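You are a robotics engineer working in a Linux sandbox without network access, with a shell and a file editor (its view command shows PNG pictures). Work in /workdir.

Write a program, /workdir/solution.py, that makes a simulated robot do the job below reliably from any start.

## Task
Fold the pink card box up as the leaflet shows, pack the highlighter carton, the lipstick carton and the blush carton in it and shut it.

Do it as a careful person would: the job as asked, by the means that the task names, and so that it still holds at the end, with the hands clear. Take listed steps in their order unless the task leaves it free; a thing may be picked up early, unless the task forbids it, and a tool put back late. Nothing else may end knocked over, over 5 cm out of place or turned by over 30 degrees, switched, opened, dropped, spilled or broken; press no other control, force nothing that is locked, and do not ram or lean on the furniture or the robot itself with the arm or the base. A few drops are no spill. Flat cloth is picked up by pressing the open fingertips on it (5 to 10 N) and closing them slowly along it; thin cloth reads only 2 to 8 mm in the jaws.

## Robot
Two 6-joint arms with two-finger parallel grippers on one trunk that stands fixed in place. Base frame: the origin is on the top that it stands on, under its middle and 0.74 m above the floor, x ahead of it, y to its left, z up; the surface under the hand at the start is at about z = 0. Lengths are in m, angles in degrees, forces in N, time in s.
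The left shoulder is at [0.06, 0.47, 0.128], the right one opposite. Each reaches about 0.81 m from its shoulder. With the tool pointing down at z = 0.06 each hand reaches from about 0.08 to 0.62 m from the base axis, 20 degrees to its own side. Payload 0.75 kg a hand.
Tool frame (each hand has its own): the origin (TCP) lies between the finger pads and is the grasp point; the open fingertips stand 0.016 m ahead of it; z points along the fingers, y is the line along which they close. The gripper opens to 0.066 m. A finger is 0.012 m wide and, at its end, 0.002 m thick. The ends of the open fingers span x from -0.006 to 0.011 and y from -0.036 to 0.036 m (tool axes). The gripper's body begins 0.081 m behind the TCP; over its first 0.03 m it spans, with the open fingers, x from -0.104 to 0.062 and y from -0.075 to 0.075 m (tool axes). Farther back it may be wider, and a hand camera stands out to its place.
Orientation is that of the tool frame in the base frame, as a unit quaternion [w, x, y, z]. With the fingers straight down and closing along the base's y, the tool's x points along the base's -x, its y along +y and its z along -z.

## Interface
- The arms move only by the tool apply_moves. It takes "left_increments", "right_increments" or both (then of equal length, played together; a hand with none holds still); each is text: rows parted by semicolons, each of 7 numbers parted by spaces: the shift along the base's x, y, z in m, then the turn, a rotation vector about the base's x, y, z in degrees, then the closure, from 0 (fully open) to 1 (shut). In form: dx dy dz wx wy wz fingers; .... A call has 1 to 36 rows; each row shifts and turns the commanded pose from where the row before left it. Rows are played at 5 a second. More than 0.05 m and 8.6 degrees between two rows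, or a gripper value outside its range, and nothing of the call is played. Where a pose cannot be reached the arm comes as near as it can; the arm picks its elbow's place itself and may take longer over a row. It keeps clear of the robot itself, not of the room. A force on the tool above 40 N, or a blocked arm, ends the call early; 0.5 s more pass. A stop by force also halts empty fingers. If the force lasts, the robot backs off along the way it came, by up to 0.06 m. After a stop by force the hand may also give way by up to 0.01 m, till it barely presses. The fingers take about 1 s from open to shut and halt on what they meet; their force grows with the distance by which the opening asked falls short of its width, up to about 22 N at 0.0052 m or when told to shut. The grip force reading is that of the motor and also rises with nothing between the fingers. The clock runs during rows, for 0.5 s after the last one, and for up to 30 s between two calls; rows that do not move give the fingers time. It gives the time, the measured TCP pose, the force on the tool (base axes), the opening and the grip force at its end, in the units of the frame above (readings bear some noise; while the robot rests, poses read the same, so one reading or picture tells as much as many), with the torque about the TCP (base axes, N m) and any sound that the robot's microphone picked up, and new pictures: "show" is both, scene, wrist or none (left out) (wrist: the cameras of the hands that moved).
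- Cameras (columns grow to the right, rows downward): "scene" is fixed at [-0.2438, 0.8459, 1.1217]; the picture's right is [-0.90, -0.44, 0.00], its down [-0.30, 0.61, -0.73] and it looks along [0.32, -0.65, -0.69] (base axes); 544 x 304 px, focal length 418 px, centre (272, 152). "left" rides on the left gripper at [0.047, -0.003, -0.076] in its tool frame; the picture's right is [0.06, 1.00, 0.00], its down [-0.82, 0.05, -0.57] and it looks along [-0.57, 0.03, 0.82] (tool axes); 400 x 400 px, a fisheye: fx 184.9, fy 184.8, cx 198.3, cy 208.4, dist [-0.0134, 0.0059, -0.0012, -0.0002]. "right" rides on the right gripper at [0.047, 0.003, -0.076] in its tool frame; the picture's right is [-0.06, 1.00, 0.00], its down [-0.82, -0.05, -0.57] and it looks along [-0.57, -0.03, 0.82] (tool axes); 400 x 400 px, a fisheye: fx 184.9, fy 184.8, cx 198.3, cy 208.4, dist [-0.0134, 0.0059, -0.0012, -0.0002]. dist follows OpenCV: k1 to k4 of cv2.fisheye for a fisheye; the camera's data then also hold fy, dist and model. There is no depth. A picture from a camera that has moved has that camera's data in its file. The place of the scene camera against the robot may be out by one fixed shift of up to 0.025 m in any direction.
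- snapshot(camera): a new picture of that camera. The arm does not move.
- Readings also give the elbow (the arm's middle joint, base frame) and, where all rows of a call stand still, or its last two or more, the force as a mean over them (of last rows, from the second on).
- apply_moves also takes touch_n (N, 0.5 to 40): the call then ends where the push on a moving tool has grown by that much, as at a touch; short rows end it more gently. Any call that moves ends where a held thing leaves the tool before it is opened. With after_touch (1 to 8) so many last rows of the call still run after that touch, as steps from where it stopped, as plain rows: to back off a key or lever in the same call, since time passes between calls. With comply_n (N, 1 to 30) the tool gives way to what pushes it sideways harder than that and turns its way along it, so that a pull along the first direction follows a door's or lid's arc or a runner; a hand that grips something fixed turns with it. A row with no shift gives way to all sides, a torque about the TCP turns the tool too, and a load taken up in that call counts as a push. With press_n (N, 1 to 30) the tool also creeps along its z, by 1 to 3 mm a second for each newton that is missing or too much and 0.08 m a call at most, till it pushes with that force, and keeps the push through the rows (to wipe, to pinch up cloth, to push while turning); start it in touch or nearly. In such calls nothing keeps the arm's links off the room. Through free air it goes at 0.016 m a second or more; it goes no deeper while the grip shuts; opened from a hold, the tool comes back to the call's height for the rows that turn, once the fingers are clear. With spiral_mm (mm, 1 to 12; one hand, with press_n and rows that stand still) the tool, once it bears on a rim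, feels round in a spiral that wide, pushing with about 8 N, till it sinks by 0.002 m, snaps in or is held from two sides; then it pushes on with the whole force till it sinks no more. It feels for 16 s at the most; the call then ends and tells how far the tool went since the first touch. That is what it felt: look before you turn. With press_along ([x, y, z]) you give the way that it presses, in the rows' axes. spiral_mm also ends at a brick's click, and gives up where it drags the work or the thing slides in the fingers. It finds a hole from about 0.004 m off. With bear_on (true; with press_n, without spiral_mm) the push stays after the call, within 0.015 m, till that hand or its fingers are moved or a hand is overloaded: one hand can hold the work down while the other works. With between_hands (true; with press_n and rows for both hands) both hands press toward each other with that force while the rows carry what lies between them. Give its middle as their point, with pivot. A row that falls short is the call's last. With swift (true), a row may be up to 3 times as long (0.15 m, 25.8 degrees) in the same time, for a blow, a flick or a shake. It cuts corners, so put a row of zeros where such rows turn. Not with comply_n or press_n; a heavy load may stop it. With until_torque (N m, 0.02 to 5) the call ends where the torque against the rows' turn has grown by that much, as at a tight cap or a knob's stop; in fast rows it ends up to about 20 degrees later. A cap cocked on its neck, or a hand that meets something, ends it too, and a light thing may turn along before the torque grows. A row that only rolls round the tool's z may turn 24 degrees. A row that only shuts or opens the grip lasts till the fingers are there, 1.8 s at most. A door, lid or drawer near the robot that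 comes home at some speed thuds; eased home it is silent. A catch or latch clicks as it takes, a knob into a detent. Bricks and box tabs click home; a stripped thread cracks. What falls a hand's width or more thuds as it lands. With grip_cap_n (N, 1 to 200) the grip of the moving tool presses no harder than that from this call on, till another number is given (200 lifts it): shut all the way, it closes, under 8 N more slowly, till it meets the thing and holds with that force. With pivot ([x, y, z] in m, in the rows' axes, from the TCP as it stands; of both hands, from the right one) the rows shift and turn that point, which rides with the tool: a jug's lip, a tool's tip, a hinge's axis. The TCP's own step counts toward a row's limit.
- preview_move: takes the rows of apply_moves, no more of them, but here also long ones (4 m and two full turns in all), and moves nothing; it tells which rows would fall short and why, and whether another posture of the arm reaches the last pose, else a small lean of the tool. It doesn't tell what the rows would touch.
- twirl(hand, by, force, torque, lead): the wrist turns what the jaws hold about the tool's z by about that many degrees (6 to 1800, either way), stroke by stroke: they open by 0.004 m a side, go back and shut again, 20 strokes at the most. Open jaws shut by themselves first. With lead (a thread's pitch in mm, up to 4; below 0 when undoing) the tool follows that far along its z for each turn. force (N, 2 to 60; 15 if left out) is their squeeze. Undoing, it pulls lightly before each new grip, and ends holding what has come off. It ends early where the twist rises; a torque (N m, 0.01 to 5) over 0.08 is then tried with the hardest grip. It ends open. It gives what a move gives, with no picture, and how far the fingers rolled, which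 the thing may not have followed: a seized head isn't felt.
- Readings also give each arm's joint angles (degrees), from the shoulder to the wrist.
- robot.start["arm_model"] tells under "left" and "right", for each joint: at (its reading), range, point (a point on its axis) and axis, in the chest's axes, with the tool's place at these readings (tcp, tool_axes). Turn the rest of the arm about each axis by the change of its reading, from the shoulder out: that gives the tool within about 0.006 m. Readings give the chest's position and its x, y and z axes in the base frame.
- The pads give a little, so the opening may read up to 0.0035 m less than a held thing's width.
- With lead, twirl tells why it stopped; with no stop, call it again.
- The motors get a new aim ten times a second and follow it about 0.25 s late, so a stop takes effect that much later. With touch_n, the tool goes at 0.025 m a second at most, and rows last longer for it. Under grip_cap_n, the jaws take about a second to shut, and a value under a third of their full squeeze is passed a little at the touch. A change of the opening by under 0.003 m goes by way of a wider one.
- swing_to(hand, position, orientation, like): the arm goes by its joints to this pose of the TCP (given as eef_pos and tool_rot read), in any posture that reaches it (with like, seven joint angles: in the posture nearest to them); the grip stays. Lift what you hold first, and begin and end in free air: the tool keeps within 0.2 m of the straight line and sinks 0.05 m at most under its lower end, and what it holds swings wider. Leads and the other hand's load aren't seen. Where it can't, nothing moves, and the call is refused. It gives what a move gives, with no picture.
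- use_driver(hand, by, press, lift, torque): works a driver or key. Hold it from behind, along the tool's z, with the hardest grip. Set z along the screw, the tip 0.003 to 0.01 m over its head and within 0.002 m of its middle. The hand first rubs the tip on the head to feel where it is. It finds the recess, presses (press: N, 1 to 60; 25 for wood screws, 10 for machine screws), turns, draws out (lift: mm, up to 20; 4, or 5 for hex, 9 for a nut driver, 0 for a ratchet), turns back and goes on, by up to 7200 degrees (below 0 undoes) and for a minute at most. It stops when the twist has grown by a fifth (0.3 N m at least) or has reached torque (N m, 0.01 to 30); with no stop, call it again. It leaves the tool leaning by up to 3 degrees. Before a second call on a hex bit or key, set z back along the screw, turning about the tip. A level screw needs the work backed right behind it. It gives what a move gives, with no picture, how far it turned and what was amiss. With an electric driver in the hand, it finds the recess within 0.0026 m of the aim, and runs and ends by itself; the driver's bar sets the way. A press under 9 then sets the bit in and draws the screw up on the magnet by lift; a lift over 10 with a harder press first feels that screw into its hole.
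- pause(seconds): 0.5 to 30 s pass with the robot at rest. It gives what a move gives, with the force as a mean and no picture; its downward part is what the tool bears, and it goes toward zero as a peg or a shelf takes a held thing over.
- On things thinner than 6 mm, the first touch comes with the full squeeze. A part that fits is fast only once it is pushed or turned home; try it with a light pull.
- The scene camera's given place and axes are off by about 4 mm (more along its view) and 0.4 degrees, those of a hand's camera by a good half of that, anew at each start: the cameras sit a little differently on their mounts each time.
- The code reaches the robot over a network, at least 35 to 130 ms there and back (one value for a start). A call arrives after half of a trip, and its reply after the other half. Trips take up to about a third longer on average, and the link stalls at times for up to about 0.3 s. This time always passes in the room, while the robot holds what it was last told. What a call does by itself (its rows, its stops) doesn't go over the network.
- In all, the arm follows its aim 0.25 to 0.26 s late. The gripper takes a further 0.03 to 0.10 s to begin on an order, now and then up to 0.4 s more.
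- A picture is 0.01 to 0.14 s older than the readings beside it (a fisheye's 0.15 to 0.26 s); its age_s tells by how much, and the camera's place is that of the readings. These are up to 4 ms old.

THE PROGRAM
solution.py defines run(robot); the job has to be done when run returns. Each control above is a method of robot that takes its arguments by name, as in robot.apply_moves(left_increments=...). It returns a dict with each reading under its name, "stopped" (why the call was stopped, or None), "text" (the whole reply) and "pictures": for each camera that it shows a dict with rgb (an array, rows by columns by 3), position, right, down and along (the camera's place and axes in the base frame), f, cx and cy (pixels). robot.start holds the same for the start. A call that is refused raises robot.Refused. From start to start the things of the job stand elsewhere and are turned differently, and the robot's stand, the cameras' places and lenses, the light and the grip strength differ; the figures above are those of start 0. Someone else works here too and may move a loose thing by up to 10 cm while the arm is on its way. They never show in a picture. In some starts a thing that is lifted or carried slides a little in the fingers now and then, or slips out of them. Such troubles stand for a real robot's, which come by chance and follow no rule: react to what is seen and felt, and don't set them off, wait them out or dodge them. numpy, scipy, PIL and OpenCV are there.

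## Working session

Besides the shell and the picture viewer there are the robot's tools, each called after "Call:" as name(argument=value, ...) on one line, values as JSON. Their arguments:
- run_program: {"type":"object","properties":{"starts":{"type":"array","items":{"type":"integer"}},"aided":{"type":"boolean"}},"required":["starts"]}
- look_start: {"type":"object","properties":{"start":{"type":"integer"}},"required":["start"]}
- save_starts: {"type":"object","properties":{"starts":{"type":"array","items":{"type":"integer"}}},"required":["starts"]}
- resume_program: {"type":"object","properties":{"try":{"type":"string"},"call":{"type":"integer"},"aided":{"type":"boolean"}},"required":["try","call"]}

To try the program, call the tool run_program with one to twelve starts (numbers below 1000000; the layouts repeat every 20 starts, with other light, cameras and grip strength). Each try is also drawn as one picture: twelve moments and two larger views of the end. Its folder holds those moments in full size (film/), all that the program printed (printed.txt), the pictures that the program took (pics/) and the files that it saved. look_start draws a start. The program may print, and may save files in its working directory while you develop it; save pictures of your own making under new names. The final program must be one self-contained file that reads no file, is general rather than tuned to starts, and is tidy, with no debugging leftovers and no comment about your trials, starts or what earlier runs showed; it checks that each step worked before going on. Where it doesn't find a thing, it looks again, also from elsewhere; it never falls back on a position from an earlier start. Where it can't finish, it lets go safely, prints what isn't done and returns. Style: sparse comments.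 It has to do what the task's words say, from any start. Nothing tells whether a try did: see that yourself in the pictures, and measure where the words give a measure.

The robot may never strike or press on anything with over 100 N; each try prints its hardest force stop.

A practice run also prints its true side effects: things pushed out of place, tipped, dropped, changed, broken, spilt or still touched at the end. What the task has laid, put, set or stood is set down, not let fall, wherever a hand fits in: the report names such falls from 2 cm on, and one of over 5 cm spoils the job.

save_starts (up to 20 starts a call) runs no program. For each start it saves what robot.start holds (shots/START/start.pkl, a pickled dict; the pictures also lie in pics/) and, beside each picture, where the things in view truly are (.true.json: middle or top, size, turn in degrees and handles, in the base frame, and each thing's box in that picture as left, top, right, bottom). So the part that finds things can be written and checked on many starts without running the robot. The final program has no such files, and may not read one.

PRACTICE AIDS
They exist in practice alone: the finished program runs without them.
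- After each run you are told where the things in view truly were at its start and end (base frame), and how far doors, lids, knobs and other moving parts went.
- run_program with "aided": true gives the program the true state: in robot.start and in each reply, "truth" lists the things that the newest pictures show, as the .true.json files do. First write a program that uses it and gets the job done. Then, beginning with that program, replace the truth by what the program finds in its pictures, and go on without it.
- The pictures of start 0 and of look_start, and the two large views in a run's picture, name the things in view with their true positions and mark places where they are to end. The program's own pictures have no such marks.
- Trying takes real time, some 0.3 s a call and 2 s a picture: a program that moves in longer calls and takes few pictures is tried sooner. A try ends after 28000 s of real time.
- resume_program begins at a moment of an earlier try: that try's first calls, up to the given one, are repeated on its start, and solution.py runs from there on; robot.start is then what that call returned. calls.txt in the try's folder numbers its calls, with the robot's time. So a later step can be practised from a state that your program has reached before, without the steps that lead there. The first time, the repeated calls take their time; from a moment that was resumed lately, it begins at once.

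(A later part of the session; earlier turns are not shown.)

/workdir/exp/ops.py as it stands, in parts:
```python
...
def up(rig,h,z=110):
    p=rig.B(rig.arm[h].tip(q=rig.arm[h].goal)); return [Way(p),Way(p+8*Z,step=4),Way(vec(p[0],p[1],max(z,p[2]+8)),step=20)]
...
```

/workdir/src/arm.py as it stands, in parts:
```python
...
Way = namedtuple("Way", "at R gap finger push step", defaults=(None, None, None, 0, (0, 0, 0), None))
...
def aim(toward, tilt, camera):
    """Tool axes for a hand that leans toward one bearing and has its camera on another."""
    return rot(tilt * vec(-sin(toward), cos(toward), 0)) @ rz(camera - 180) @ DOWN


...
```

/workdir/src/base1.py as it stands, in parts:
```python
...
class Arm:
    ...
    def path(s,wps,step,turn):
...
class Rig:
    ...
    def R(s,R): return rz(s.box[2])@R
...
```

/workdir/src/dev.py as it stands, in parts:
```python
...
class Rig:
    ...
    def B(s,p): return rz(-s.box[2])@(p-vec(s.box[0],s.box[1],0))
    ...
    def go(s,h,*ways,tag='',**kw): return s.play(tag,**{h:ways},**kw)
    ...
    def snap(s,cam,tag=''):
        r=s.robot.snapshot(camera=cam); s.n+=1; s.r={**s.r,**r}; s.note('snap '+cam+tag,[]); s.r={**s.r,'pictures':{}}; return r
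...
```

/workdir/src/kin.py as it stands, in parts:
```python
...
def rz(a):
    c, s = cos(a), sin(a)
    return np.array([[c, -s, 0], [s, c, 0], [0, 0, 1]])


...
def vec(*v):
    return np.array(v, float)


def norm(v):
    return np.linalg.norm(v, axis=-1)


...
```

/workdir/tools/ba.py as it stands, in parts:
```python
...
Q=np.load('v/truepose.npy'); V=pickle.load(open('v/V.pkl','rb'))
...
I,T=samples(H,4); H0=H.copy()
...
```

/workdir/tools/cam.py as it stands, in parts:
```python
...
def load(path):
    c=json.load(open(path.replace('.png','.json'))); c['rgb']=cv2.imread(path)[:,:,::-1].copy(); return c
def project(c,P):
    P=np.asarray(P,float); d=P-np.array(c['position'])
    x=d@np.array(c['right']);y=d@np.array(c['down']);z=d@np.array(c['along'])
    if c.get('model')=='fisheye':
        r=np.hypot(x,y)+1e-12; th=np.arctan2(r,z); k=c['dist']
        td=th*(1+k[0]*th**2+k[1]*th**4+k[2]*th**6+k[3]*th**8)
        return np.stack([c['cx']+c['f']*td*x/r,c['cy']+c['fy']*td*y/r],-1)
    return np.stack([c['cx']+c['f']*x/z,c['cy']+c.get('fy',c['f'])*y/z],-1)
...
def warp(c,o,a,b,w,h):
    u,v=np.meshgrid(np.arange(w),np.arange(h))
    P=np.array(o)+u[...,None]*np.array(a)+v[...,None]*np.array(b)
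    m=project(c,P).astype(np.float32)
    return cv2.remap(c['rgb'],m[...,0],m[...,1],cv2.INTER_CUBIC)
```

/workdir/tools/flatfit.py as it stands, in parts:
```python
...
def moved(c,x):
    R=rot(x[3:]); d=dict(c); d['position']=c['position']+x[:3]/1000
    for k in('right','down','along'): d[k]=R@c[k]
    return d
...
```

```bash
cd /workdir
./pr 022 220 | tail -60; ./pr 023 200 | head -60; ls runs/022_start2/pics runs/023_start2/pics | head -60
```

```text
runs/022_start2
#63 start |l[188 7 160] e[0.2 0.2 0.3] F[-4 -4 1] |r[-276 -8 161] e[-3.8 1.7 0.6] F[1 -1 0]  blus(242 -259 17 -7/0) lips(154 -261 19 -4/0) high(66 -263 17 7/0) pink(264 43 1 88/0) lbe=-40 ls=88
#66 grip |l[-1 90 32] e[-0.6 -0.7 0.5] F[-1 0 4] o1.4  ls=90
#67 carry |l[-1 89 33] e[-0.5 -1.8 1.3] F[7 -1 0] o1.4  pink(257 50 2 104/0)
#69 park |l[174 -48 160] e[0.4 0.8 -0.1] F[-5 -2 2]  
#75 ear |l[86 51 35] e[-0.1 1.1 -0. ] F[8 2 2] o1.4  pink(258 51 1 104/0) lbe=60 ls=89
#76 ear |l[20 78 35] e[3.1 -3.7 -0.5] F[12 1 1] o1.7  lbe=162
#77 out |l[67 43 94] e[0. -1.6 -0.6] F[-1 0 -4]  lbe=86
#80 ear |l[86 -50 36] e[-0.2 0.3 0.6] F[5 2 0]  
#81 ear |l[18 -82 37] e[0.8 -1.1 1.8] F[7 2 0]  
#82 out |l[68 -45 95] e[0.9 -0.8 0.4] F[-1 -1 -4]  
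#83 park |l[174 -42 160] e[0.8 1.8 0. ] F[-5 -2 0] |r[-274 63 159] e[-0.4 -1.2 -0.7] F[4 -5 1]  
#86 grip |l[0 92 32] e[-0.2 0.6 -0. ] F[-2 0 3] o1.4  pink(258 51 1 103/0)
#87 carry |l[-1 89 32] e[-0.6 -1.5 0.4] F[-6 -4 -1] o1.4  pink(267 50 1 72/0)
#89 park |l[170 61 161] e[0.7 0.9 1.1] F[-3 -5 0]  
#95 ear |r[-87 49 35] e[-1.1 -1.7 0.2] F[-7 0 3] o1.4  lfe=60
#96 ear |r[-18 76 36] e[-0.8 -5.6 1.3] F[-5 -1 1] o1.4  pink(268 49 2 73/0) lfe=163
#97 out |r[-68 42 92] e[-1.3 -2.3 -3.4] F[1 0 -4]  lfe=86
#100 ear |r[-88 -48 34] e[-1.7 2.3 -0.9] F[-11 2 0] o1.4  rfe=60 rs=90
#101 ear |r[-18 -76 35] e[-0.7 5.6 -0.3] F[-12 3 -2] o1.4  pink(266 48 2 72/1) rfe=162 rs=89
#102 out |r[-68 -45 92] e[-1.3 -0.4 -2.6] F[1 0 -4]  pink(266 48 1 72/0) rfe=86
#103 park |l[170 62 159] e[-0.2 1.1 -1.2] F[-2 -6 1] |r[-268 -74 160] e[0.7 0.6 0.1] F[5 -2 1]  
#113 push |r[-174.7 11.4 0.8] e[-2.9 1.4 1.6] F[-20 0 3]  
#114 lift |r[-171 11 19] e[-1.8 1.4 -2.8] F[-11 0 -2]  iw=10 wt=10
#115 lift |r[-151 11 61] e[1. 0.9 -0.8] F[-10 1 0]  iw=14 wt=20 fw=19
#116 off |r[-181 10 19] e[-0.7 -0.1 -2.3] F[8 -1 -2]  iw=1 wt=7 fw=5
#120 clamp |l[24 93 28] e[-0.6 1.6 -1.9] F[1 1 10] o1.4  
#121 behind |r[-189 -22 8] e[-0.8 0.5 -0.1] F[-5 0 1]  
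#122 behind |r[-182.9 -21.8 2.5] e[-0.4 0.2 -0.6] F[-5 1 0]  
#123 raise |r[-166 -24 28] e[-2.1 -2.2 -2.4] F[-3 -1 -5]  pink(266 51 1 73/0) ls=90 iw=7 wt=13 fw=13
#124 raise |r[-121 -24 78] e[0.6 -2.2 0.4] F[-8 0 1]  iw=12 wt=20 fw=44 lfe=88
#125 raise |r[-68 -23 92] e[0.5 -0.6 0.2] F[-7 1 0]  iw=6 wt=14 fw=81 rfe=89 lfe=89 rs=88
#126 rise |r[-58 -23 85] e[1.9 -1. 1.4] F[-8 2 0]  fw=89
#127 roll |r[-34 -24 79] e[1.8 -1.8 2.4] F[-8 0 1]  pink(267 52 1 74/0) iw=13 wt=39 fw=90 rfe=90
#128 roll |r[-22 -23 56] e[1.7 -1. 2. ] F[-7 0 1]  wt=79 rs=89
#129 spread |r[-22 -23 56] e[1.2 -0.9 1.7] F[-8 1 1]  iw=12
#130 straddle |r[-25 -23 43] e[0.2 -1.2 1.3] F[0 0 6]  wt=98 iw=14 fw=88 rs=90
#131 tuck |r[-29 -23 34] e[0.2 -0.6 1.4] F[2 -1 6]  pink(266 50 1 72/0) iw=27
#132 tuck |r[-37 -22 24] e[-0. 0.2 0.2] F[5 -1 2]  iw=46
#133 pinch |r[-57 -23 21] e[-0.4 -0.6 -1.8] F[-3 1 -1] ['stopped in row 3 (right hand): the held thing left the tool; the commanded pose is now the measured one'] iw=69 wt=92
#134 pinch |r[-59 -24 25] e[2.6 -1.8 1.8] F[8 -2 -2]  pink(267 51 3 73/1) iw=100 fw=89 wt=74
#135 pinch |r[-59 -24 25] e[3.3 -2.5 2. ] F[9 -2 -2] o6.7  iw=109 wt=71
#136 snap right  rbe=-40
#137 open |r[-58 -24 27] e[4.7 -1.7 3.9] F[8 -1 -2]  pink(267 51 1 73/0) iw=107
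#138 up |r[-57 -23 115] e[5.6 -0.9 5.3] F[1 0 -4]  
#140 park |l[170 58 165] e[-0.8 -2.6 5.1] F[-2 -4 0] |r[-261 -81 169] e[6. -0.7 8.8] F[5 -2 1]  
t=331
runs/023_start2
#138 start |l[26 90 28] e[0.7 -0.5 0. ] F[0 -1 0] o1.4 |r[-57 -23 115] e[5.6 -0.8 5.2] F[1 0 -4]  
#140 park |l[171 58 165] e[-0.1 -2.3 5.1] F[-2 -4 0]  
#142 snap right  
#144 seat |r[-58 -1 59] e[3.2 -1. 4.3] F[0 0 3]  
#145 seat |r[-59 -1 56] e[2.5 -1. 0.9] F[-4 1 4]  wt=72
#146 seat |r[-59 -1 56] e[2.4 -0.9 0.7] F[-5 0 9]  
#147 seat |r[-59 -1 56] e[2.5 -0.8 0.6] F[4 -1 20]  
#148 up |r[-55 0 112] e[6.9 -0.4 1.9] F[1 0 -4]  
#149 park |r[-264 -78 168] e[5.8 -0.2 7.8] F[6 -2 1]  
#153 clamp |r[-59 45 35] e[3.5 -0.3 4.7] F[3 0 9] o6.7  
#156 ear |l[86 -51 41] e[-0.1 -0.9 5.6] F[-2 -3 5] o1.4  pink(270 53 1 71/0) rbe=60
#157 ear |l[13 -82 40] e[-3.5 -0.5 5.4] F[6 8 -1] o1.4  pink(269 54 1 72/0) rbe=167
#158 out |l[68 -47 98] e[1.3 -3.2 2.6] F[1 0 -5]  pink(270 53 1 71/0) rbe=84
#160 park |l[164 60 164] e[-1.6 -1.1 4.5] F[-3 -3 1] |r[-267 -82 166] e[5.8 -2.7 6.4] F[5 -3 2]  
#163 grip |l[0 90 35] e[-0.2 -0.8 3.4] F[-1 0 3] o1.4  
#164 carry |l[-1 89 39] e[-1.3 -2. 7.1] F[10 4 0] o1.4  pink(272 -63 4 84/1)
#166 park |l[288 37 164] e[-1.5 -3.2 4.1] F[-3 -5 1]  
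#178 push |l[284.3 -19.4 0.8] e[1.6 0.6 2.3] F[21 3 2]  
#179 lift |l[284 -20 8] e[2.7 0.1 -2.4] F[15 -1 -4]  lf=10 iw=106
#180 lift |l[251 -7 29] e[-16.4 12.9 -1.6] F[2 3 -1]  lf=2 ls=89
#181 off |l[291 -22 13] e[-1.4 -1.6 0.7] F[-4 -5 -2]  
#187 push |l[284.3 -19.8 0.7] e[1.6 0.2 1.5] F[20 5 2]  
#188 lift |l[283 -20 10] e[2. 0. -1.9] F[15 -1 -3]  lf=14
#189 lift |l[264 -14 27] e[-4.1 5.5 -4.1] F[5 1 -1]  lf=57
#190 off |l[291 -20 12] e[-0.7 -0.2 -0.4] F[-4 -6 -3]  lf=30 iw=104
#191 behind |l[292 -18 17] e[-0.5 1.5 0.2] F[-1 -1 2]  
#192 behind |l[286 -20 12] e[-0.7 -0.2 -0.2] F[4 5 1]  
#193 fold |l[268 -20 23] e[-0.9 0.4 -1. ] F[-1 0 -5]  lf=49
#194 fold |l[241 -21 34] e[2. -0.9 -1.3] F[-1 -4 -3]  lf=88
#195 over |l[211 -20 18] e[-0.8 -0.1 -0.6] F[4 4 3]  lf=151 lfe=87 iw=64
#196 over |l[207 -21 9] e[-0.8 -1.1 -0.5] F[3 2 4]  lf=171
#197 press |l[206.8 -20.8 7.5] e[-0.4 -0.8 2.2] F[3 1 16]  lf=172
#198 back |l[253 -20 69] e[-0.1 -0.3 -2.2] F[0 0 -5]  lf=94
#199 park |l[290 40 158] e[-0.9 -2.6 -1.7] F[-3 -4 2] |r[-163 -9 164] e[3.4 -3.8 4.2] F[4 -3 1]  wt=52 fw=52
#200 snap scene  rfe=87
#202 grip |l[-2 92 30] e[-1.7 0.9 -1.6] F[2 1 2] o1.4  
#203 carry |l[-1 88 31] e[-0.8 -3.2 -0.9] F[-6 -6 0] o1.4  pink(205 -21 2 56/0) ls=88
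#204 carry |l[1 88 32] e[0.8 -3.5 -0.3] F[-2 -7 -1] o1.4  pink(170 -3 2 25/1)
#205 carry |l[1 89 32] e[0.9 -1.5 0.1] F[2 -7 1] o1.4  pink(155 6 2 1/1) bw=-1
#207 park |l[113 221 160] e[3.1 -1.2 0.2] F[4 -4 0]  
#219 push |l[200.7 130.4 0.3] e[0.7 1. 1.8] F[-4 20 5]  
#220 lift |l[200.5 129.7 5.2] e[0.5 2.1 -5.6] F[3 11 -5]  llw=7
#221 lift |l[200 123 24] e[0.5 8.8 -6.7] F[-6 21 5]  llw=33
#222 off |l[201 140 9] e[0.9 1. -3.2] F[6 -7 -1]  llw=14
#223 behind |l[199.9 144. 7.8] e[-0.1 -0.2 -0.5] F[-4 5 1]  
#224 behind |l[201.1 137.9 3.9] e[1.1 -0.3 0.6] F[-3 5 2]  
#225 fold |l[202 119 24] e[1.6 3.8 -2.5] F[-2 5 -3]  llw=44
#226 fold |l[202 89 32] e[2.4 2.7 -3.3] F[6 -4 1]  llw=89
#227 over |l[202 60 20] e[2.3 1.2 0.5] F[-3 6 3]  llw=148
#228 over |l[202 55 9] e[2.2 1. -0. ] F[-3 5 3]  llw=168
#229 press |l[201.7 55.1 7.2] e[1.7 1.1 -0.4] F[-2 4 6]  llw=172
#230 back |l[200 99 69] e[0.2 -0. -2.5] F[0 0 -4]  llw=92
#231 park |l[111 225 160] e[3.4 1.2 -0.4] F[3 -3 0] |r[104 -234 163] e[2. 2.8 2.9] F[4 4 1]  bw=-0
#243 push |r[201.2 -131.4 0.4] e[1.2 -2. 2.4] F[-5 -22 7]  
#244 lift |r[201.7 -130.9 4.6] e[1.7 -3.4 -5.7] F[2 -13 -4]  rlw=6
#245 lift |r[202 -124 25] e[2. -9.3 -5.5] F[-7 -22 6]  rlw=35
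#246 off |r[199.8 -138.8 8. ] e[-0.2 -0.2 -3.8] F[5 6 -2]  rlw=26
#247 behind |r[199 -141 15] e[-1.4 -0.2 -0.4] F[-4 -6 1]  
#248 behind |r[201 -134 12] e[1. 1. 2.] F[-4 -6 0]  
runs/022_start2/pics:
086_scene.json
086_scene.png
094_scene.json
094_scene.png
113_scene.json
113_scene.png
120_scene.json
120_scene.png
137_scene.json
137_scene.png
172_right.json
172_right.png
178_scene.json
178_scene.png

runs/023_start2/pics:
179_scene.json
179_scene.png
180_right.json
180_right.png
188_scene.json
188_scene.png
201_scene.json
201_scene.png
207_scene.json
207_scene.png
242_scene.json
242_scene.png
250_scene.json
250_scene.png
275_scene.json
275_scene.png
300_scene.json
300_scene.png
```

View /workdir/runs/023_start2/pics/180_right.png

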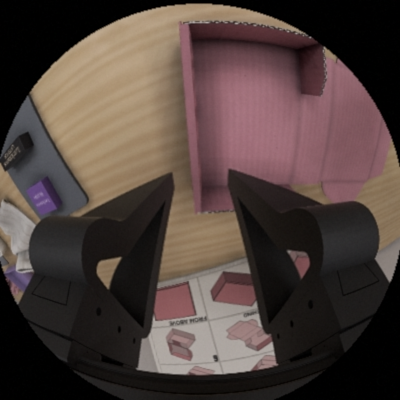

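```bash
cd /workdir && ls runs/023_start2 runs/023_start2/film; python3 -c "
import json
d=json.load(open('shots/2/pics/000_scene.true.json'))
for t in d['things']: print(t)
"
```

```text
runs/023_start2:
calls.txt
film
film.png
log.pkl
pics
printed.txt
solution.py

runs/023_start2/film:
00_114s.png
01_143s.png
02_167s.png
03_208s.png
04_253s.png
05_300s.png
06_331s.png
07_389s.png
08_431s.png
09_481s.png
10_523s.png
11_564s.png
{'name': 'pink card box', 'centre': [0.192, -0.033, 0.001], 'size': [0.182, 0.131, 0.002], 'yaw': -98.0, 'tilt': 0, 'foot_top_z': [0.0, 0.003], 'box': [257, 178, 338, 247]}
{'name': 'highlighter carton', 'centre': [0.066, -0.263, 0.017], 'size': [0.056, 0.056, 0.018], 'yaw': -83.0, 'tilt': 0, 'foot_top_z': [0.008, 0.026], 'box': [363, 156, 387, 178]}
{'name': 'pink card box inside', 'top': [0.194, -0.034, 0.003], 'size': [0.156, 0.096], 'yaw': -98.0}
{'name': 'lipstick carton', 'centre': [0.154, -0.261, 0.019], 'size': [0.08, 0.024, 0.022], 'yaw': -94.0, 'tilt': 0, 'foot_top_z': [0.008, 0.03], 'box': [335, 145, 355, 169]}
{'name': 'blush carton', 'centre': [0.242, -0.259, 0.017], 'size': [0.05, 0.05, 0.018], 'yaw': -97.0, 'tilt': 0, 'foot_top_z': [0.008, 0.026], 'box': [306, 138, 329, 158]}
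{'name': 'white wash cloth', 'centre': [0.305, -0.442, 0.019], 'corners': [[0.206, -0.466, 0.021], [0.371, -0.505, 0.003], [0.378, -0.367, 0.013], [0.194, -0.398, 0.016]], 'top_z': 0.082, 'own_corners': [[0.378, -0.394, 0.003], [0.371, -0.505, 0.003], [0.236, -0.401, 0.003], [0.378, -0.367, 0.013]], 'lies_open': 0.36, 'box': [293, 89, 354, 129]}
{'name': 'lilac tray', 'centre': [0.44, -0.705, 0.018], 'size': [0.19, 0.19, 0.035], 'yaw': -90.0, 'tilt': 0, 'foot_top_z': [0.0, 0.035], 'box': [286, 42, 350, 83]}
{'name': 'pink card box right lid wing', 'centre': [0.358, -0.165, 0.001], 'handles': [[0.369, -0.184, 0.001]], 'moves': 'turns', 'axis': [-0.99, 0.14, 0.0], 'pivot': [0.358, -0.145, 0.001], 'now': 0.0, 'shut_open': [90.0, 0.0], 'box': [250, 148, 281, 170]}
{'name': 'narrow work board', 'centre': [0.154, -0.261, 0.004], 'size': [0.14, 0.28, 0.008], 'yaw': -89.0, 'tilt': 0, 'foot_top_z': [0.0, 0.008], 'box': [292, 132, 398, 193]}
{'name': 'pink card box right back ear', 'centre': [0.266, -0.162, 0.001], 'handles': [[0.289, -0.161, 0.001]], 'moves': 'turns', 'axis': [-0.14, -0.99, 0.0], 'pivot': [0.238, -0.159, 0.001], 'now': 0.0, 'shut_open': [90.0, 0.0], 'box': [282, 161, 308, 178]}
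{'name': 'white tray', 'centre': [0.125, -0.662, 0.018], 'size': [0.125, 0.32, 0.035], 'yaw': -90.0, 'tilt': 0, 'foot_top_z': [0.0, 0.035], 'box': [347, 66, 447, 115]}
```

```bash
cd /workdir && ls -la v pics | head -80; cat tools/cam.py; cat tools/flatfit.py; cat tools/errs2.py
```

```text
pics:
total 8
drwxr-xr-x  2 agent agent 4096 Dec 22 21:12 .
drwxr-xr-x 10 agent agent 4096 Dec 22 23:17 ..

v:
total 96320
drwxr-xr-x  2 agent agent     4096 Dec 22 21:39 .
drwxr-xr-x 10 agent agent     4096 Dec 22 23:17 ..
-rw-r--r--  1 agent agent 43750131 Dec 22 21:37 V.pkl
-rw-r--r--  1 agent agent 43780223 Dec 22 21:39 V2.pkl
-rw-r--r--  1 agent agent   446984 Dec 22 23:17 a.png
-rw-r--r--  1 agent agent  2355251 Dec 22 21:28 b.png
-rw-r--r--  1 agent agent  3444231 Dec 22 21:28 c.png
-rw-r--r--  1 agent agent  4802618 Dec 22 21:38 mosaic.npy
-rw-r--r--  1 agent agent      632 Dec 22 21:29 truepose.npy
-rw-r--r--  1 agent agent    24547 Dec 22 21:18 truth.txt
import numpy as np, cv2, json, pickle
def load(path):
    c=json.load(open(path.replace('.png','.json'))); c['rgb']=cv2.imread(path)[:,:,::-1].copy(); return c
def project(c,P):
    P=np.asarray(P,float); d=P-np.array(c['position'])
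    x=d@np.array(c['right']);y=d@np.array(c['down']);z=d@np.array(c['along'])
    if c.get('model')=='fisheye':
        r=np.hypot(x,y)+1e-12; th=np.arctan2(r,z); k=c['dist']
        td=th*(1+k[0]*th**2+k[1]*th**4+k[2]*th**6+k[3]*th**8)
        return np.stack([c['cx']+c['f']*td*x/r,c['cy']+c['fy']*td*y/r],-1)
    return np.stack([c['cx']+c['f']*x/z,c['cy']+c.get('fy',c['f'])*y/z],-1)
def ray(c,uv):
    uv=np.asarray(uv,float)
    x=(uv[...,0]-c['cx'])/c['f'];y=(uv[...,1]-c['cy'])/c.get('fy',c['f'])
    if c.get('model')=='fisheye':
        td=np.hypot(x,y)+1e-12; th=td.copy(); k=c['dist']
        for _ in range(8): th=td/(1+k[0]*th**2+k[1]*th**4+k[2]*th**6+k[3]*th**8)
        s=np.sin(th)/td; x,y,z=x*s,y*s,np.cos(th)
    else: z=np.ones_like(x)
    return x[...,None]*np.array(c['right'])+y[...,None]*np.array(c['down'])+z[...,None]*np.array(c['along'])
def onplane(c,uv,z=0):
    r=ray(c,uv);p=np.array(c['position']); return p+r*((z-p[2])/r[...,2])[...,None]
def warp(c,o,a,b,w,h):
    u,v=np.meshgrid(np.arange(w),np.arange(h))
    P=np.array(o)+u[...,None]*np.array(a)+v[...,None]*np.array(b)
    m=project(c,P).astype(np.float32)
    return cv2.remap(c['rgb'],m[...,0],m[...,1],cv2.INTER_CUBIC)
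import sys; sys.path.insert(0,'/workdir/tools'); sys.path.insert(0,'/workdir/src')
from cam import *
from base0 import *
from scipy.ndimage import map_coordinates, gaussian_filter
from scipy.optimize import least_squares
HALF=np.array([(-174,88),(-119,89),(-119,134),(-102,142.7),(-62.8,143),(62.8,143),(100,142.7),(117,134),(118,89),(121.5,89),(130,105),(145,120),(170,131),(213,131),(232,89),(240.7,84),(284.7,73)])
def outline(H): return np.vstack([H,H[::-1]*[1,-1]])
def samples(H,step=5):
    O=outline(H); I=[];T=[]
    for i in range(len(O)):
        l=np.linalg.norm(O[(i+1)%len(O)]-O[i]); n=int(l/step)
        for k in range(n): I.append(i);T.append((k+.5)/n)
    return np.array(I),np.array(T)
def pts(H,I,T,z=2.0):
    O=outline(H); a=O[I];b=O[(I+1)%len(O)]; d=(b-a)/np.linalg.norm(b-a,axis=1)[:,None]
    return np.c_[a+(b-a)*T[:,None],np.full(len(I),z)]/1000,np.c_[d,0*T],np.c_[-d[:,1],d[:,0],0*T]
def feats(rgb):
    f=gaussian_filter(rgb.astype(float),(0.6,0.6,0))+4
    return np.log(f[...,0]*f[...,2]/f[...,1]**2),f.mean(2)
def moved(c,x):
    R=rot(x[3:]); d=dict(c); d['position']=c['position']+x[:3]/1000
    for k in('right','down','along'): d[k]=R@c[k]
    return d
def measure(c,F,P,D,N,rng):
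    uv=project(c,P); t=project(c,P+D*1e-4)-uv; t/=np.linalg.norm(t,axis=1)[:,None]; n=np.c_[-t[:,1],t[:,0]]
    n*=np.sign(((project(c,P+N*1e-4)-uv)*n).sum(1))[:,None]
    s=np.arange(-rng-4,rng+4.1,0.5); S=uv[:,None]+n[:,None]*s[None,:,None]
    p=map_coordinates(F[0],[S[...,1],S[...,0]],order=1); l=map_coordinates(F[1],[S[...,1],S[...,0]],order=1)
    thr=F[2]; cross=(p[:,8:-9]>thr)&(p[:,9:-8]<=thr)&(p[:,2:-15]>thr+0.1)&(p[:,15:-2]<thr-0.1)&(l[:,2:-15]>60)&(l[:,15:-2]>60)
    d=np.where(cross,np.abs(s[8:-9]),1e3); j=d.argmin(1)+8; ok=d.min(1)<1e3; i=np.arange(len(P))
    hi=p[i,j-6];lo=p[i,j+7]; W=np.clip((p[i[:,None],j[:,None]+np.arange(-5,7)]-lo[:,None])/(hi-lo+1e-9)[:,None],0,1)
    off=s[j-5]-0.25+W.sum(1)*0.5
    return ok,uv+n*off[:,None],n
def fitcam(c,q,H):
    I,T=samples(H); P,D,N=pts(H,I,T); B=rz(q[2]); o=np.r_[q[:2]/1000,0]; P=P@B.T+o;D=D@B.T;N=N@B.T
    F=feats(c['rgb']); v=F[0][F[1]>70]; pk=np.percentile(v,92); F=F+(pk-0.25,)
    m=((F[0]>F[2])&(F[1]>60)).astype(float)-((F[0]<F[2]-0.08)&(F[1]>60))
    best=None; ms=gaussian_filter(m,2)
    for w in np.array(np.meshgrid(*[np.arange(-7.5,8,1.5)]*3)).reshape(3,-1).T:
        cc=moved(c,np.r_[0,0,0,w]); a=project(cc,P-N*0.008);b=project(cc,P+N*0.008)
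        sc=np.clip(map_coordinates(ms,a.T[::-1],order=0),0,1)@np.clip(-map_coordinates(ms,b.T[::-1],order=0),0,1)
        if best is None or sc>best[0]: best=(sc,w)
    x=np.r_[0,0,0,best[1]]
    for rng in (16,12,8,5,3,3):
        ok,m,n=measure(moved(c,x),F,P,D,N,rng)
        s=least_squares(lambda x:np.r_[((project(moved(c,x),P[ok])-m[ok])*n[ok]).sum(1),x[:3]/40*rng/3,x[3:]/20],x,loss='cauchy',f_scale=rng/5); x=s.x
    return x,ok,m,n,s
if __name__=='__main__':
    Q=np.load('v/truepose.npy'); V=[]
    for st in (17,2,10):
        for r in pickle.load(open(f'runs/004_start{st}/log.pkl','rb')):
            if r['tag']=='blank':
                h,c=list(r['pictures'].items())[0]; x,ok,m,n,s=fitcam(c,Q[st],HALF)
                V.append(dict(st=st,h=h,c=c,x=x,r=r,nok=ok.sum(),res=np.median(np.abs(s.fun)),sd=np.sqrt(np.diag(np.linalg.inv(s.jac.T@s.jac)))))
    pickle.dump(V,open('v/V.pkl','wb'))
    k=3300; acc=0;W=0
    for v in V:
        if v['nok']<40 or v['res']>0.8: continue
        q=Q[v['st']];B=rz(q[2]);o=np.r_[q[:2]/1000,0.002];c=moved(v['c'],v['x'])
        u,vv=np.meshgrid(np.arange(int(0.49*k)),np.arange(int(0.3*k))); P=np.stack([u/k-0.19,0.15-vv/k,0*u],-1)@B.T+o
        im=warp(c,P[0,0],B[:,0]/k,-B[:,1]/k,u.shape[1],u.shape[0]).astype(np.float32)
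        mk=cv2.erode((gaussian_filter(c['rgb'].mean(2),1.5)>62).astype(np.uint8),np.ones((7,7))); mk=warp(dict(c,rgb=mk.astype(np.float32)),P[0,0],B[:,0]/k,-B[:,1]/k,u.shape[1],u.shape[0])>0.9
        w=mk*(c['position'][2]/np.linalg.norm(P-c['position'],axis=2)**3)**3; acc=acc+im*w[...,None];W=W+w
    m=np.clip(acc/(W[...,None]+1e-9)*1.25,0,255).astype(np.uint8)[:,:,::-1].copy(); np.save('v/mosaic.npy',m)
    for x in range(-180,300,10):
        for y in range(-140,150,10): cv2.circle(m,(round((x+190)*k/1000),round((150-y)*k/1000)),2 if x%50==0 and y%50==0 else 1 if (x%50==0 or y%50==0) else 0,(255,0,0),-1)
    cv2.polylines(m,[np.round(((HALF*[1,-1])+[190,150])*k/1000).astype(np.int32)],False,(0,255,0))
    cv2.imwrite('v/a.png',m)
    print([(v['nok'],round(v['res'],1)) for v in V][:30])
import sys; sys.path.insert(0,'/workdir/tools')
from flatfit import *
np.set_printoptions(precision=2)
V=pickle.load(open('v/V2.pkl','rb'))
def grav(h,q):
    p,R=fk(h,q); s=-SIGN[h]; A=rz(s*q[0]); B=A@ry(q[1]); C=B@ry(q[2]-90); D=C@rx(s*q[3])
    S=np.zeros(3);E=B@[0.06,0,0.3];W=E+C@[0.3,0,0]; G=W+R@[-0.015,0,0.07]
    ms=[(0.79,B@[0.02,0,0.21]),(0.74,E+C@[0.19,0,0]),(0.95,G)]
    t=lambda o,ax,k:sum(np.cross(x-o,[0,0,-9.81*m])@ax for m,x in ms[k:])
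    return np.array([0,t(S,A[:,1],0),t(E,A[:,1],1),t(W,s*C[:,0],2),t(W,D[:,1],2),t(W,s*R[:,2],2)])
def resid(v,o,m,k,bx):
    h=v['h'];p,R=pose(v['r'],h);c=v['c'];x=v['x']; q=v['q']
    p2,R2=fk(h,q+o+k*v['g']); pc=p2+R2@(R.T@(c['position']-p)+m[:3]/1000); W=R2@rot(m[3:])@R.T
    Bz=rz(bx[2]); pc=Bz@(pc-[0.2,0,0])+[0.2+bx[0]/1000,bx[1]/1000,0]; W=Bz@W
    e=np.r_[(pc-c['position'])*1000-x[:3],rotvec(W)-x[3:]]
    tip=e[:3]+np.cross(np.radians(e[3:]),p-c['position'])*1000
    return e,tip
for v in V:
    v['q']=ik(v['h'],*pose(v['r'],v['h'])); v['g']=grav(v['h'],v['q']); v['L']=np.linalg.cholesky(np.linalg.inv(v['cov']*4+np.diag([.2,.2,.2,.1,.1,.1])**2)).T
print('joint vs pose',np.mean([v['q']-joints(v['r'],v['h']) for v in V],0),np.std([v['q']-joints(v['r'],v['h']) for v in V],0))
G=[(st,h) for st in(17,2,10) for h in HANDS]
for usek in (0,1):
    def f(y,show=False):
        r=[]
        for i,g in enumerate(G):
            E=[(v['L'],)+resid(v,y[i*12:i*12+6],y[i*12+6:i*12+12],y[72:78]*usek,y[78+i//2*3:81+i//2*3]) for v in V if (v['st'],v['h'])==g]
            r+=[L@e for L,e,t in E]; r.append(y[i*12:i*12+12]/[3,3,3,3,3,5,2,2,2,.3,.3,.3])
            if show: print(g,'off',y[i*12:i*12+6],'mount',y[i*12+6:i*12+12],'tip rms',np.std([t for L,e,t in E],0),np.std([e[3:] for L,e,t in E],0))
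        return np.r_[np.concatenate(r),y[72:78]/3,y[78:]/0.3]
    s=least_squares(f,np.zeros(87),method='lm',max_nfev=700); f(s.x,True); print(s.cost,s.x[72:])
```

```bash
cd /workdir && python3 -c "
import numpy as np,cv2
m=np.load('v/mosaic.npy'); print(m.shape)
k=3.3
c=m[int((150-100)*k):int((150+100)*k),int((190-185)*k):int((190-40)*k)]
c=cv2.resize(c,None,fx=1.3,fy=1.3,interpolation=cv2.INTER_CUBIC)
cv2.imwrite('v/a.png',c)
g=m.mean(2)
for y0,y1 in((35,60),(-60,-35),(-20,20)):
    p=g[int((150-y1)*k):int((150-y0)*k)].mean(0)
    print([(x,int(np.interp((x+190)*k,np.arange(len(p)),p))) for x in np.arange(-69,-52,1).tolist()])
"
```

```text
(990, 1617, 3)
[(-69, 158), (-68, 157), (-67, 156), (-66, 151), (-65, 141), (-64, 138), (-63, 134), (-62, 136), (-61, 142), (-60, 146), (-59, 146), (-58, 149), (-57, 154), (-56, 153), (-55, 156), (-54, 161), (-53, 163)]
[(-69, 156), (-68, 156), (-67, 154), (-66, 151), (-65, 146), (-64, 139), (-63, 138), (-62, 138), (-61, 143), (-60, 151), (-59, 154), (-58, 148), (-57, 139), (-56, 146), (-55, 149), (-54, 155), (-53, 166)]
[(-69, 164), (-68, 163), (-67, 164), (-66, 165), (-65, 167), (-64, 168), (-63, 170), (-62, 172), (-61, 172), (-60, 173), (-59, 172), (-58, 172), (-57, 173), (-56, 175), (-55, 176), (-54, 176), (-53, 175)]
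```

View /workdir/v/a.png

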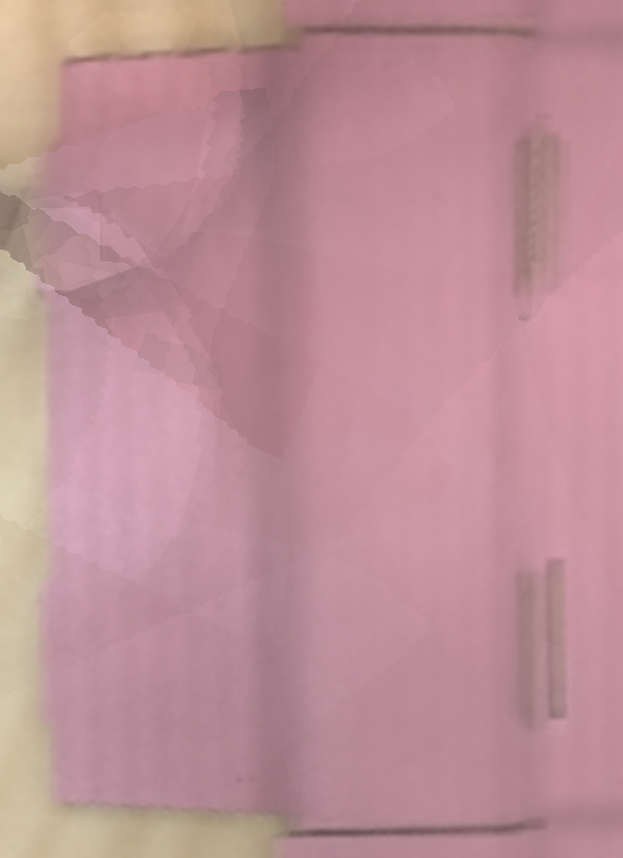

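```bash
cd /workdir && cat tools/ba.py; python3 - <<'E'
import sys; sys.path.insert(0,'tools')
from flatfit import *
V=pickle.load(open('v/V2.pkl','rb')); Q=np.load('v/truepose.npy')
L=[]
for v in V:
    q=Q[v['st']];B=rz(q[2]);o=np.r_[q[:2]/1000,0.0025];c=moved(v['c'],v['x'])
    for s in (1,-1):
        p=B@np.array([-.06,.048*s,0])+o; d=np.linalg.norm(p-c['position']); uv=project(c,p)
        if 20<uv[0]<380 and 20<uv[1]<380 and c['rgb'][int(uv[1]),int(uv[0])].mean()>80:
            L.append((d*d/c['position'][2],v['st'],s,B.T@(c['position']-o),warp(c,p+B@np.array([-.015,.025,0]),B[:,0]/6000,-B[:,1]/6000,180,300)))
L.sort(key=lambda t:t[0])
ims=[]
for t in L[:12]:
    print(t[1],t[2],(t[3]*1000).round()); im=t[4][:,:,::-1].copy()
    for x in range(0,180,30): im[:12,x]=0; im[-12:,x]=0
    ims.append(im)
cv2.imwrite('v/a.png',np.vstack([np.hstack(ims[:6]),np.hstack(ims[6:])]))
E
```

```text
import sys; sys.path.insert(0,'/workdir/tools')
from flatfit import *
Q=np.load('v/truepose.npy'); V=pickle.load(open('v/V.pkl','rb'))
H=np.array([(-174,30),(-176,32),(-176,64),(-174,66),(-174,87),(-124,88),(-119,91),(-119,134),(-102,142.7),(-63,142.7),(-62.6,143.7),(62.6,143.7),(63,142.7),(100,142.7),(117,134),(117,93),(121.5,88),(125,99),(133,109),(149,121),(170,131.5),(216,131.5),(233,87.5),(240.7,87.2),(240.7,83),(284.7,72)],float)
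CR=[((-65.5,-25),(-65.5,25)),((-65.5,72),(-65.5,86)),((-65.5,-72),(-65.5,-86)),((65.5,-85),(65.5,85)),((118.3,-80),(118.3,80)),((240.7,-75),(240.7,75))]+[((a[0],a[1]*s),(b[0],b[1]*s)) for s in(1,-1) for a,b in(((-55,91),(55,91)),((128,87.2),(226,87.2)),((62.8,99),(62.8,137)),((-62.8,99),(-62.8,137)))]
CP=[];CN=[]
for a,b in CR:
    a=np.array(a);b=np.array(b);n=max(1,int(np.linalg.norm(b-a)/8));d=unit(b-a)
    for k in range(n): CP.append(np.r_[a+(b-a)*(k+.5)/n,2]/1000);CN.append([-d[1],d[0],0])
CP=np.array(CP);CN=np.array(CN)
def crease(c,F,P,N):
    s=np.arange(-9,9.1,0.5)/1000; D=np.cross(N,[0,0,1])
    S=project(c,P[:,None,None]+N[:,None,None]*s[None,:,None,None]+D[:,None,None]*np.arange(-4,4.1,1)[None,None,:,None]/1000)
    l=map_coordinates(F[1],[S[...,1],S[...,0]],order=1); p=map_coordinates(F[0],[S[...,1],S[...,0]],order=1)
    ok=(l.min((1,2))>60)&(p.min((1,2))>F[2]); l=np.log(l.mean(2)+1)
    from scipy.ndimage import gaussian_filter1d as g
    l-=l[:,:1]+(l[:,-1:]-l[:,:1])*np.linspace(0,1,len(s)); r=g(l,4,axis=1,order=2,mode='nearest'); j=r[:,9:-9].argmax(1)+9; i=np.arange(len(P))
    ok&=(j>9)&(j<len(s)-10)&(r[i,j]>0.0005); o=s[j]+0.0005*0.5*(r[i,j-1]-r[i,j+1])/(r[i,j-1]-2*r[i,j]+r[i,j+1]-1e-12)
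    m=project(c,P+N*o[:,None]); t=project(c,P+D*1e-4)-project(c,P); t/=np.linalg.norm(t,axis=1)[:,None]
    return ok,m,np.c_[-t[:,1],t[:,0]]
I,T=samples(H,4); H0=H.copy()
for v in V:
    F=feats(v['c']['rgb']); v['F']=F+(np.percentile(F[0][F[1]>70],92)-0.25,)
for it in range(8):
    A=np.eye(H.size)*0.3;g=0.3*(H-H0).ravel(); keep=[]; tot=[]
    for v in V:
        q=Q[v['st']];B=rz(q[2]);o=np.r_[q[:2]/1000,0];c=v['c']
        P,D,N=pts(H,I,T); ok,m,n=measure(moved(c,v['x']),v['F'],P@B.T+o,D@B.T,N@B.T,3)
        o2,m2,n2=crease(moved(c,v['x']),v['F'],CP@B.T+o,CN@B.T); m=np.r_[m[ok],m2[o2]];n=np.r_[n[ok],n2[o2]]
        f=lambda y:((project(moved(c,y[:6]),np.r_[pts(y[6:].reshape(-1,2),I,T)[0][ok],CP[o2]]@B.T+o)-m)*n).sum(1)
        y=np.r_[v['x'],H.ravel()]; r=f(y); J=np.array([(f(y+e*1e-3)-r)/1e-3 for e in np.eye(len(y))]).T; w=1/(1+(r/0.6)**2)
        M=J.T@(J*w[:,None]); b=J.T@(w*r); Mi=np.linalg.inv(M[:6,:6]+np.eye(6)*1e-3)
        A+=M[6:,6:]-M[6:,:6]@Mi@M[:6,6:]; g+=b[6:]-M[6:,:6]@Mi@b[:6]; keep.append((Mi,M[:6,6:],b[:6])); tot+=list(np.abs(r)); v['cov']=Mi*0.3**2
    d=-np.linalg.solve(A,g); H+=d.reshape(-1,2)
    for v,(Mi,C,b) in zip(V,keep): v['x']=v['x']-Mi@(b+C@d)
    print(it,np.median(tot))
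print(H.round(1).tolist())
for v in V: del v['F']
pickle.dump(V,open('v/V2.pkl','wb'))
10 -1 [-31. -54. 137.]
17 -1 [-20. -72. 133.]
10 -1 [-108.  -77.  150.]
2 -1 [ 11. -92. 134.]
17 1 [  1. 111. 135.]
17 1 [ 10.  31. 165.]
10 -1 [-16. -22. 189.]
17 1 [ -2.  78. 186.]
2 -1 [ -2. -56. 192.]
2 -1 [-25.  46. 139.]
10 -1 [   3. -114.  159.]
10 1 [ 25.  21. 167.]
```

View /workdir/v/a.png

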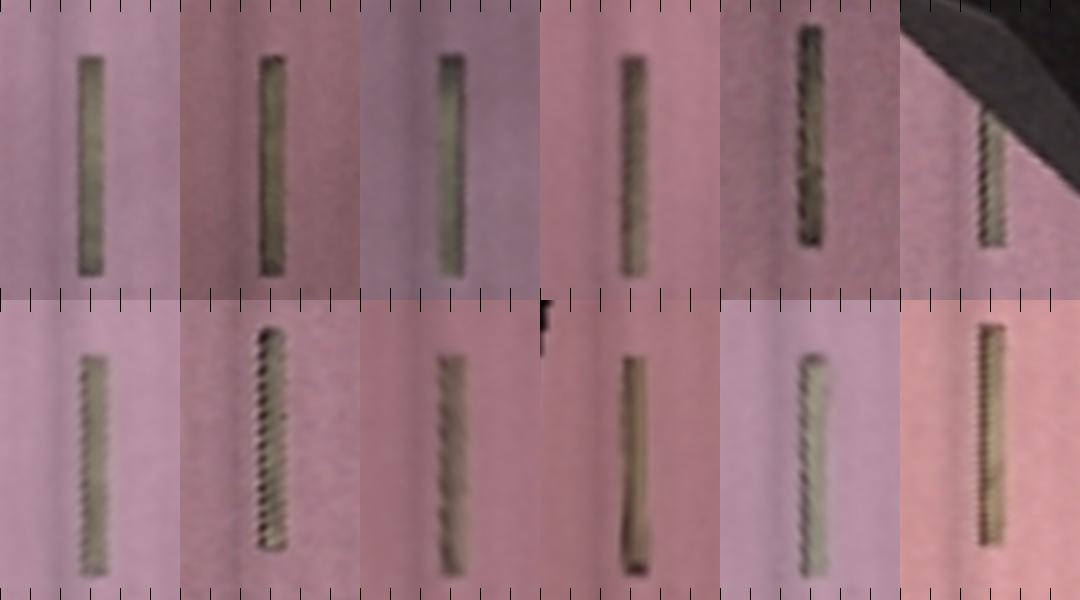

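```bash
cd /workdir && cat > exp/e15.py <<'E'
def main(rig):
    h='right'; y=-22; R=aim(0,0,90); f=np.sign(R[0,1])
    if not rig.fake: print(rig.robot.preview_move(right_increments='0 0 0 0 0 0 0.5')['text'],rig.arm[h].command[0])
    rig.go(h,Way(vec(-56,y,24),R,20),tag='pinch',grip_cap_n=10)
    if not rig.fake: print(rig.robot.preview_move(right_increments='0 0 0 0 0 0 0.5'),rig.arm[h].command[0])
    rig.go(h,Way(vec(-62.5,y,24),R,0),rest=3,tag='pinch')
    for F in (5,10,15,20):
        rig.go(h,Way(vec(-62.5,y,22),R,0,push=-F*Z),tag='down')
    rig.go(h,Way(gap=30),rest=1,tag='open',grip_cap_n=200)
    rig.go(h,*up(rig,h),tag='up')
    rig.snap(h)
E
./mk 022:132 ops e15 && python3 tools/dry.py 022:132
```

```text
#133 pinch |r[-56 -22 24] ['65 35 74 -1 70 80; NEAR 22 l_rail r_rail '] 
#134 pinch |r[-62 -22 24] ['65 33 76 -1 69 80; NEAR 23 l_rail r_rail '] 
t=326
```

Call:
resume_program(try="022_start2", call=132, aided=true)

```text
start 2: the program ran to its end; ended at 327 s after 11 calls; force stops 0; side effects: order box left side is still touched; picture: runs/024_start2/film.png
truly, at the start (base frame, m): pink card box middle [0.192, -0.033, 0.001], turned -98.0 degrees; highlighter carton middle [0.066, -0.263, 0.017], turned -83.0 degrees; pink card box inside top [0.194, -0.034, 0.003], turned -98.0 degrees; lipstick carton middle [0.154, -0.261, 0.019], turned -94.0 degrees; blush carton middle [0.242, -0.259, 0.017], turned -97.0 degrees; white wash cloth middle [0.305, -0.442, 0.019], its own corners [[0.378, -0.394, 0.003], [0.371, -0.505, 0.003], [0.236, -0.401, 0.003], [0.378, -0.367, 0.013]], 36% lying open; lilac tray middle [0.44, -0.705, 0.018], turned -90.0 degrees; pink card box right lid wing middle [0.358, -0.165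, 0.001], turned to 0.0 degrees (shut 90.0, open 0.0); narrow work board middle [0.154, -0.261, 0.004], turned -89.0 degrees; pink card box right back ear middle [0.266, -0.162, 0.001], turned to 0.0 degrees (shut 90.0, open 0.0); white tray middle [0.125, -0.662, 0.018], turned -90.0 degrees
truly, at the end (base frame, m): pink card box middle [0.264, 0.047, 0.001], turned -19.0 degrees; highlighter carton middle [0.066, -0.263, 0.017], turned -83.0 degrees; pink card box inside top [0.264, 0.049, 0.003], turned -19.0 degrees; lipstick carton middle [0.154, -0.261, 0.019], turned -94.0 degrees; blush carton middle [0.242, -0.259, 0.017], turned -97.0 degrees; pink card box left side middle [0.178, 0.077, 0.028], turned to 89.9 degrees (shut 90.0, open 0.0); pink card box left back ear middle [0.226, 0.129, 0.027], turned to 86.1 degrees (shut 90.0, open 0.0); pink card box inner wall middle [0.239, -0.025, 0.063], turned to 35.9 degrees (shut 90.0, open 0.0); pink card box wall top middle [0.231, -0.045, 0.045], turned to 57.2 degrees (shut 90.0, open 0.0); pink card box right front ear middle [0.301, -0.034, 0.028], turned to 86.9 degrees (shut 90.0, open 0.0); pink card box left front ear middle [0.184, 0.007, 0.027], turned to 87.5 degrees (shut 90.0, open 0.0); pink card box front wall middle [0.237, -0.031, 0.022], turned to 50.4 degrees (shut 90.0, open 0.0); pink card box back wall middle [0.294, 0.134, 0.001], turned to 0.1 degrees (shut 90.0, open 0.0); pink card box right side middle [0.35, 0.017, 0.028], turned to 89.2 degrees (shut 90.0, open 0.0); pink card box left lid wing middle [0.223, 0.255, 0.001], turned to 0.3 degrees (shut 90.0, open 0.0); pink card box lid middle [0.323, 0.217, 0.001], turned to -0.1 degrees (shut 90.0, open 0.0)
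truly, parts that move: pink card box right lid wing turns from 90 (shut) to 0 (open) degrees: 0 at the start, 0 to 0.4 on the way, 0.4 at the end; pink card box right back ear turns from 90 (shut) to 0 (open) degrees: 0 at the start, -40.7 to 0 on the way, -40.6 at the end; pink card box lid turns from 90 (shut) to 0 (open) degrees: 0 at the start, -0.1 to 0.2 on the way, -0.1 at the end; pink card box lid flap turns from 90 (shut) to 0 (open) degrees: -0 at the start, -0 to -0 on the way, 0 at the end; pink card box back wall turns from 90 (shut) to 0 (open) degrees: 0 at the start, -0.5 to 0.7 on the way, 0.1 at the end; pink card box left lid wing turns from 90 (shut) to 0 (open) degrees: 0 at the start, 0 to 0.3 on the way, 0.3 at the end; pink card box left back ear turns from 90 (shut) to 0 (open) degrees: -40 at the start, -40 to 161.7 on the way, 86.1 at the end; pink card box inner wall turns from 90 (shut) to 0 (open) degrees: 0 at the start, 0 to 64.2 on the way, 35.9 at the end
```

```bash
cd /workdir; ./pr 0 500
```

```text
runs/024_start2
#132 start |l[25 90 28] e[0.6 0.6 -1.8] F[0 0 8] o1.4 |r[-52 -22 23] e[0.2 0.2 0.1] F[5 -1 2]  rbe=-41
every row is in reach [275.6  -5.4  44.7]
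#133 pinch |r[-56 -22 21] e[0.2 -0.1 -2.6] F[6 -1 -1] o22.1  iw=58
{'stopped': None, 'text': 'every row is in reach', 'every row is in reach': '', 'truth': [{'name': 'pink card box', 'centre': [0.266, 0.049, 0.001], 'size': [0.182, 0.131, 0.002], 'yaw': -18.0, 'tilt': 0, 'foot_top_z': [0.0, 0.003]}, {'name': 'highlighter carton', 'centre': [0.066, -0.263, 0.017], 'size': [0.056, 0.056, 0.018], 'yaw': -83.0, 'tilt': 0, 'foot_top_z': [0.008, 0.026]}, {'name': 'pink card box inside', 'top': [0.266, 0.051, 0.003], 'size': [0.156, 0.096], 'yaw': -18.0}, {'name': 'li
#134 pinch |r[-61 -19 21] e[1.6 2.5 -2.6] F[14 0 -2] o18.5  pink(263 47 1 71/0) iw=64
#135 down |r[-61 -19 21] e[1.5 2.5 -0.7] F[1 1 8] o18.2  
#136 down |r[-61 -19 21] e[1.5 2.6 -0.8] F[6 1 13] o18.5  
#137 down |r[-61 -19 20] e[1.7 2.7 -1.7] F[2 2 13] o18.5  
#138 down |r[-61 -19 20] e[1.8 2.7 -2.1] F[1 1 17] o18.8  
#139 open |r[-61 -21 21] e[1.4 1. -0.5] F[2 0 -4]  iw=57 wt=96
#140 up |r[-63 -22 106] e[-0.4 -0.1 -4.2] F[2 0 -4]  iw=36 wt=57 rfe=87 lfe=88 fw=50
#141 snap right  
t=327
```

```bash
cd /workdir && cat > exp/e15.py <<'E'
def main(rig):
    h='right'; y=-22; R=aim(0,0,90); f=np.sign(R[0,1])
    rig.go(h,Way(vec(-56,y,22),R,20),tag='pinch')
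    rig.go(h,Way(vec(-61.5,y,22),R,0),rest=3,tag='pinch')
    for F in (5,10,15,20,25,30):
        rig.go(h,Way(vec(-61.5,y,20),R,0,push=-F*Z),tag='down')
    rig.go(h,Way(gap=30),rest=1,tag='open',grip_cap_n=200)
    rig.go(h,*up(rig,h),tag='up')
    rig.snap(h)
E
./mk 022:132 ops e15
```

```text
(no output)
```

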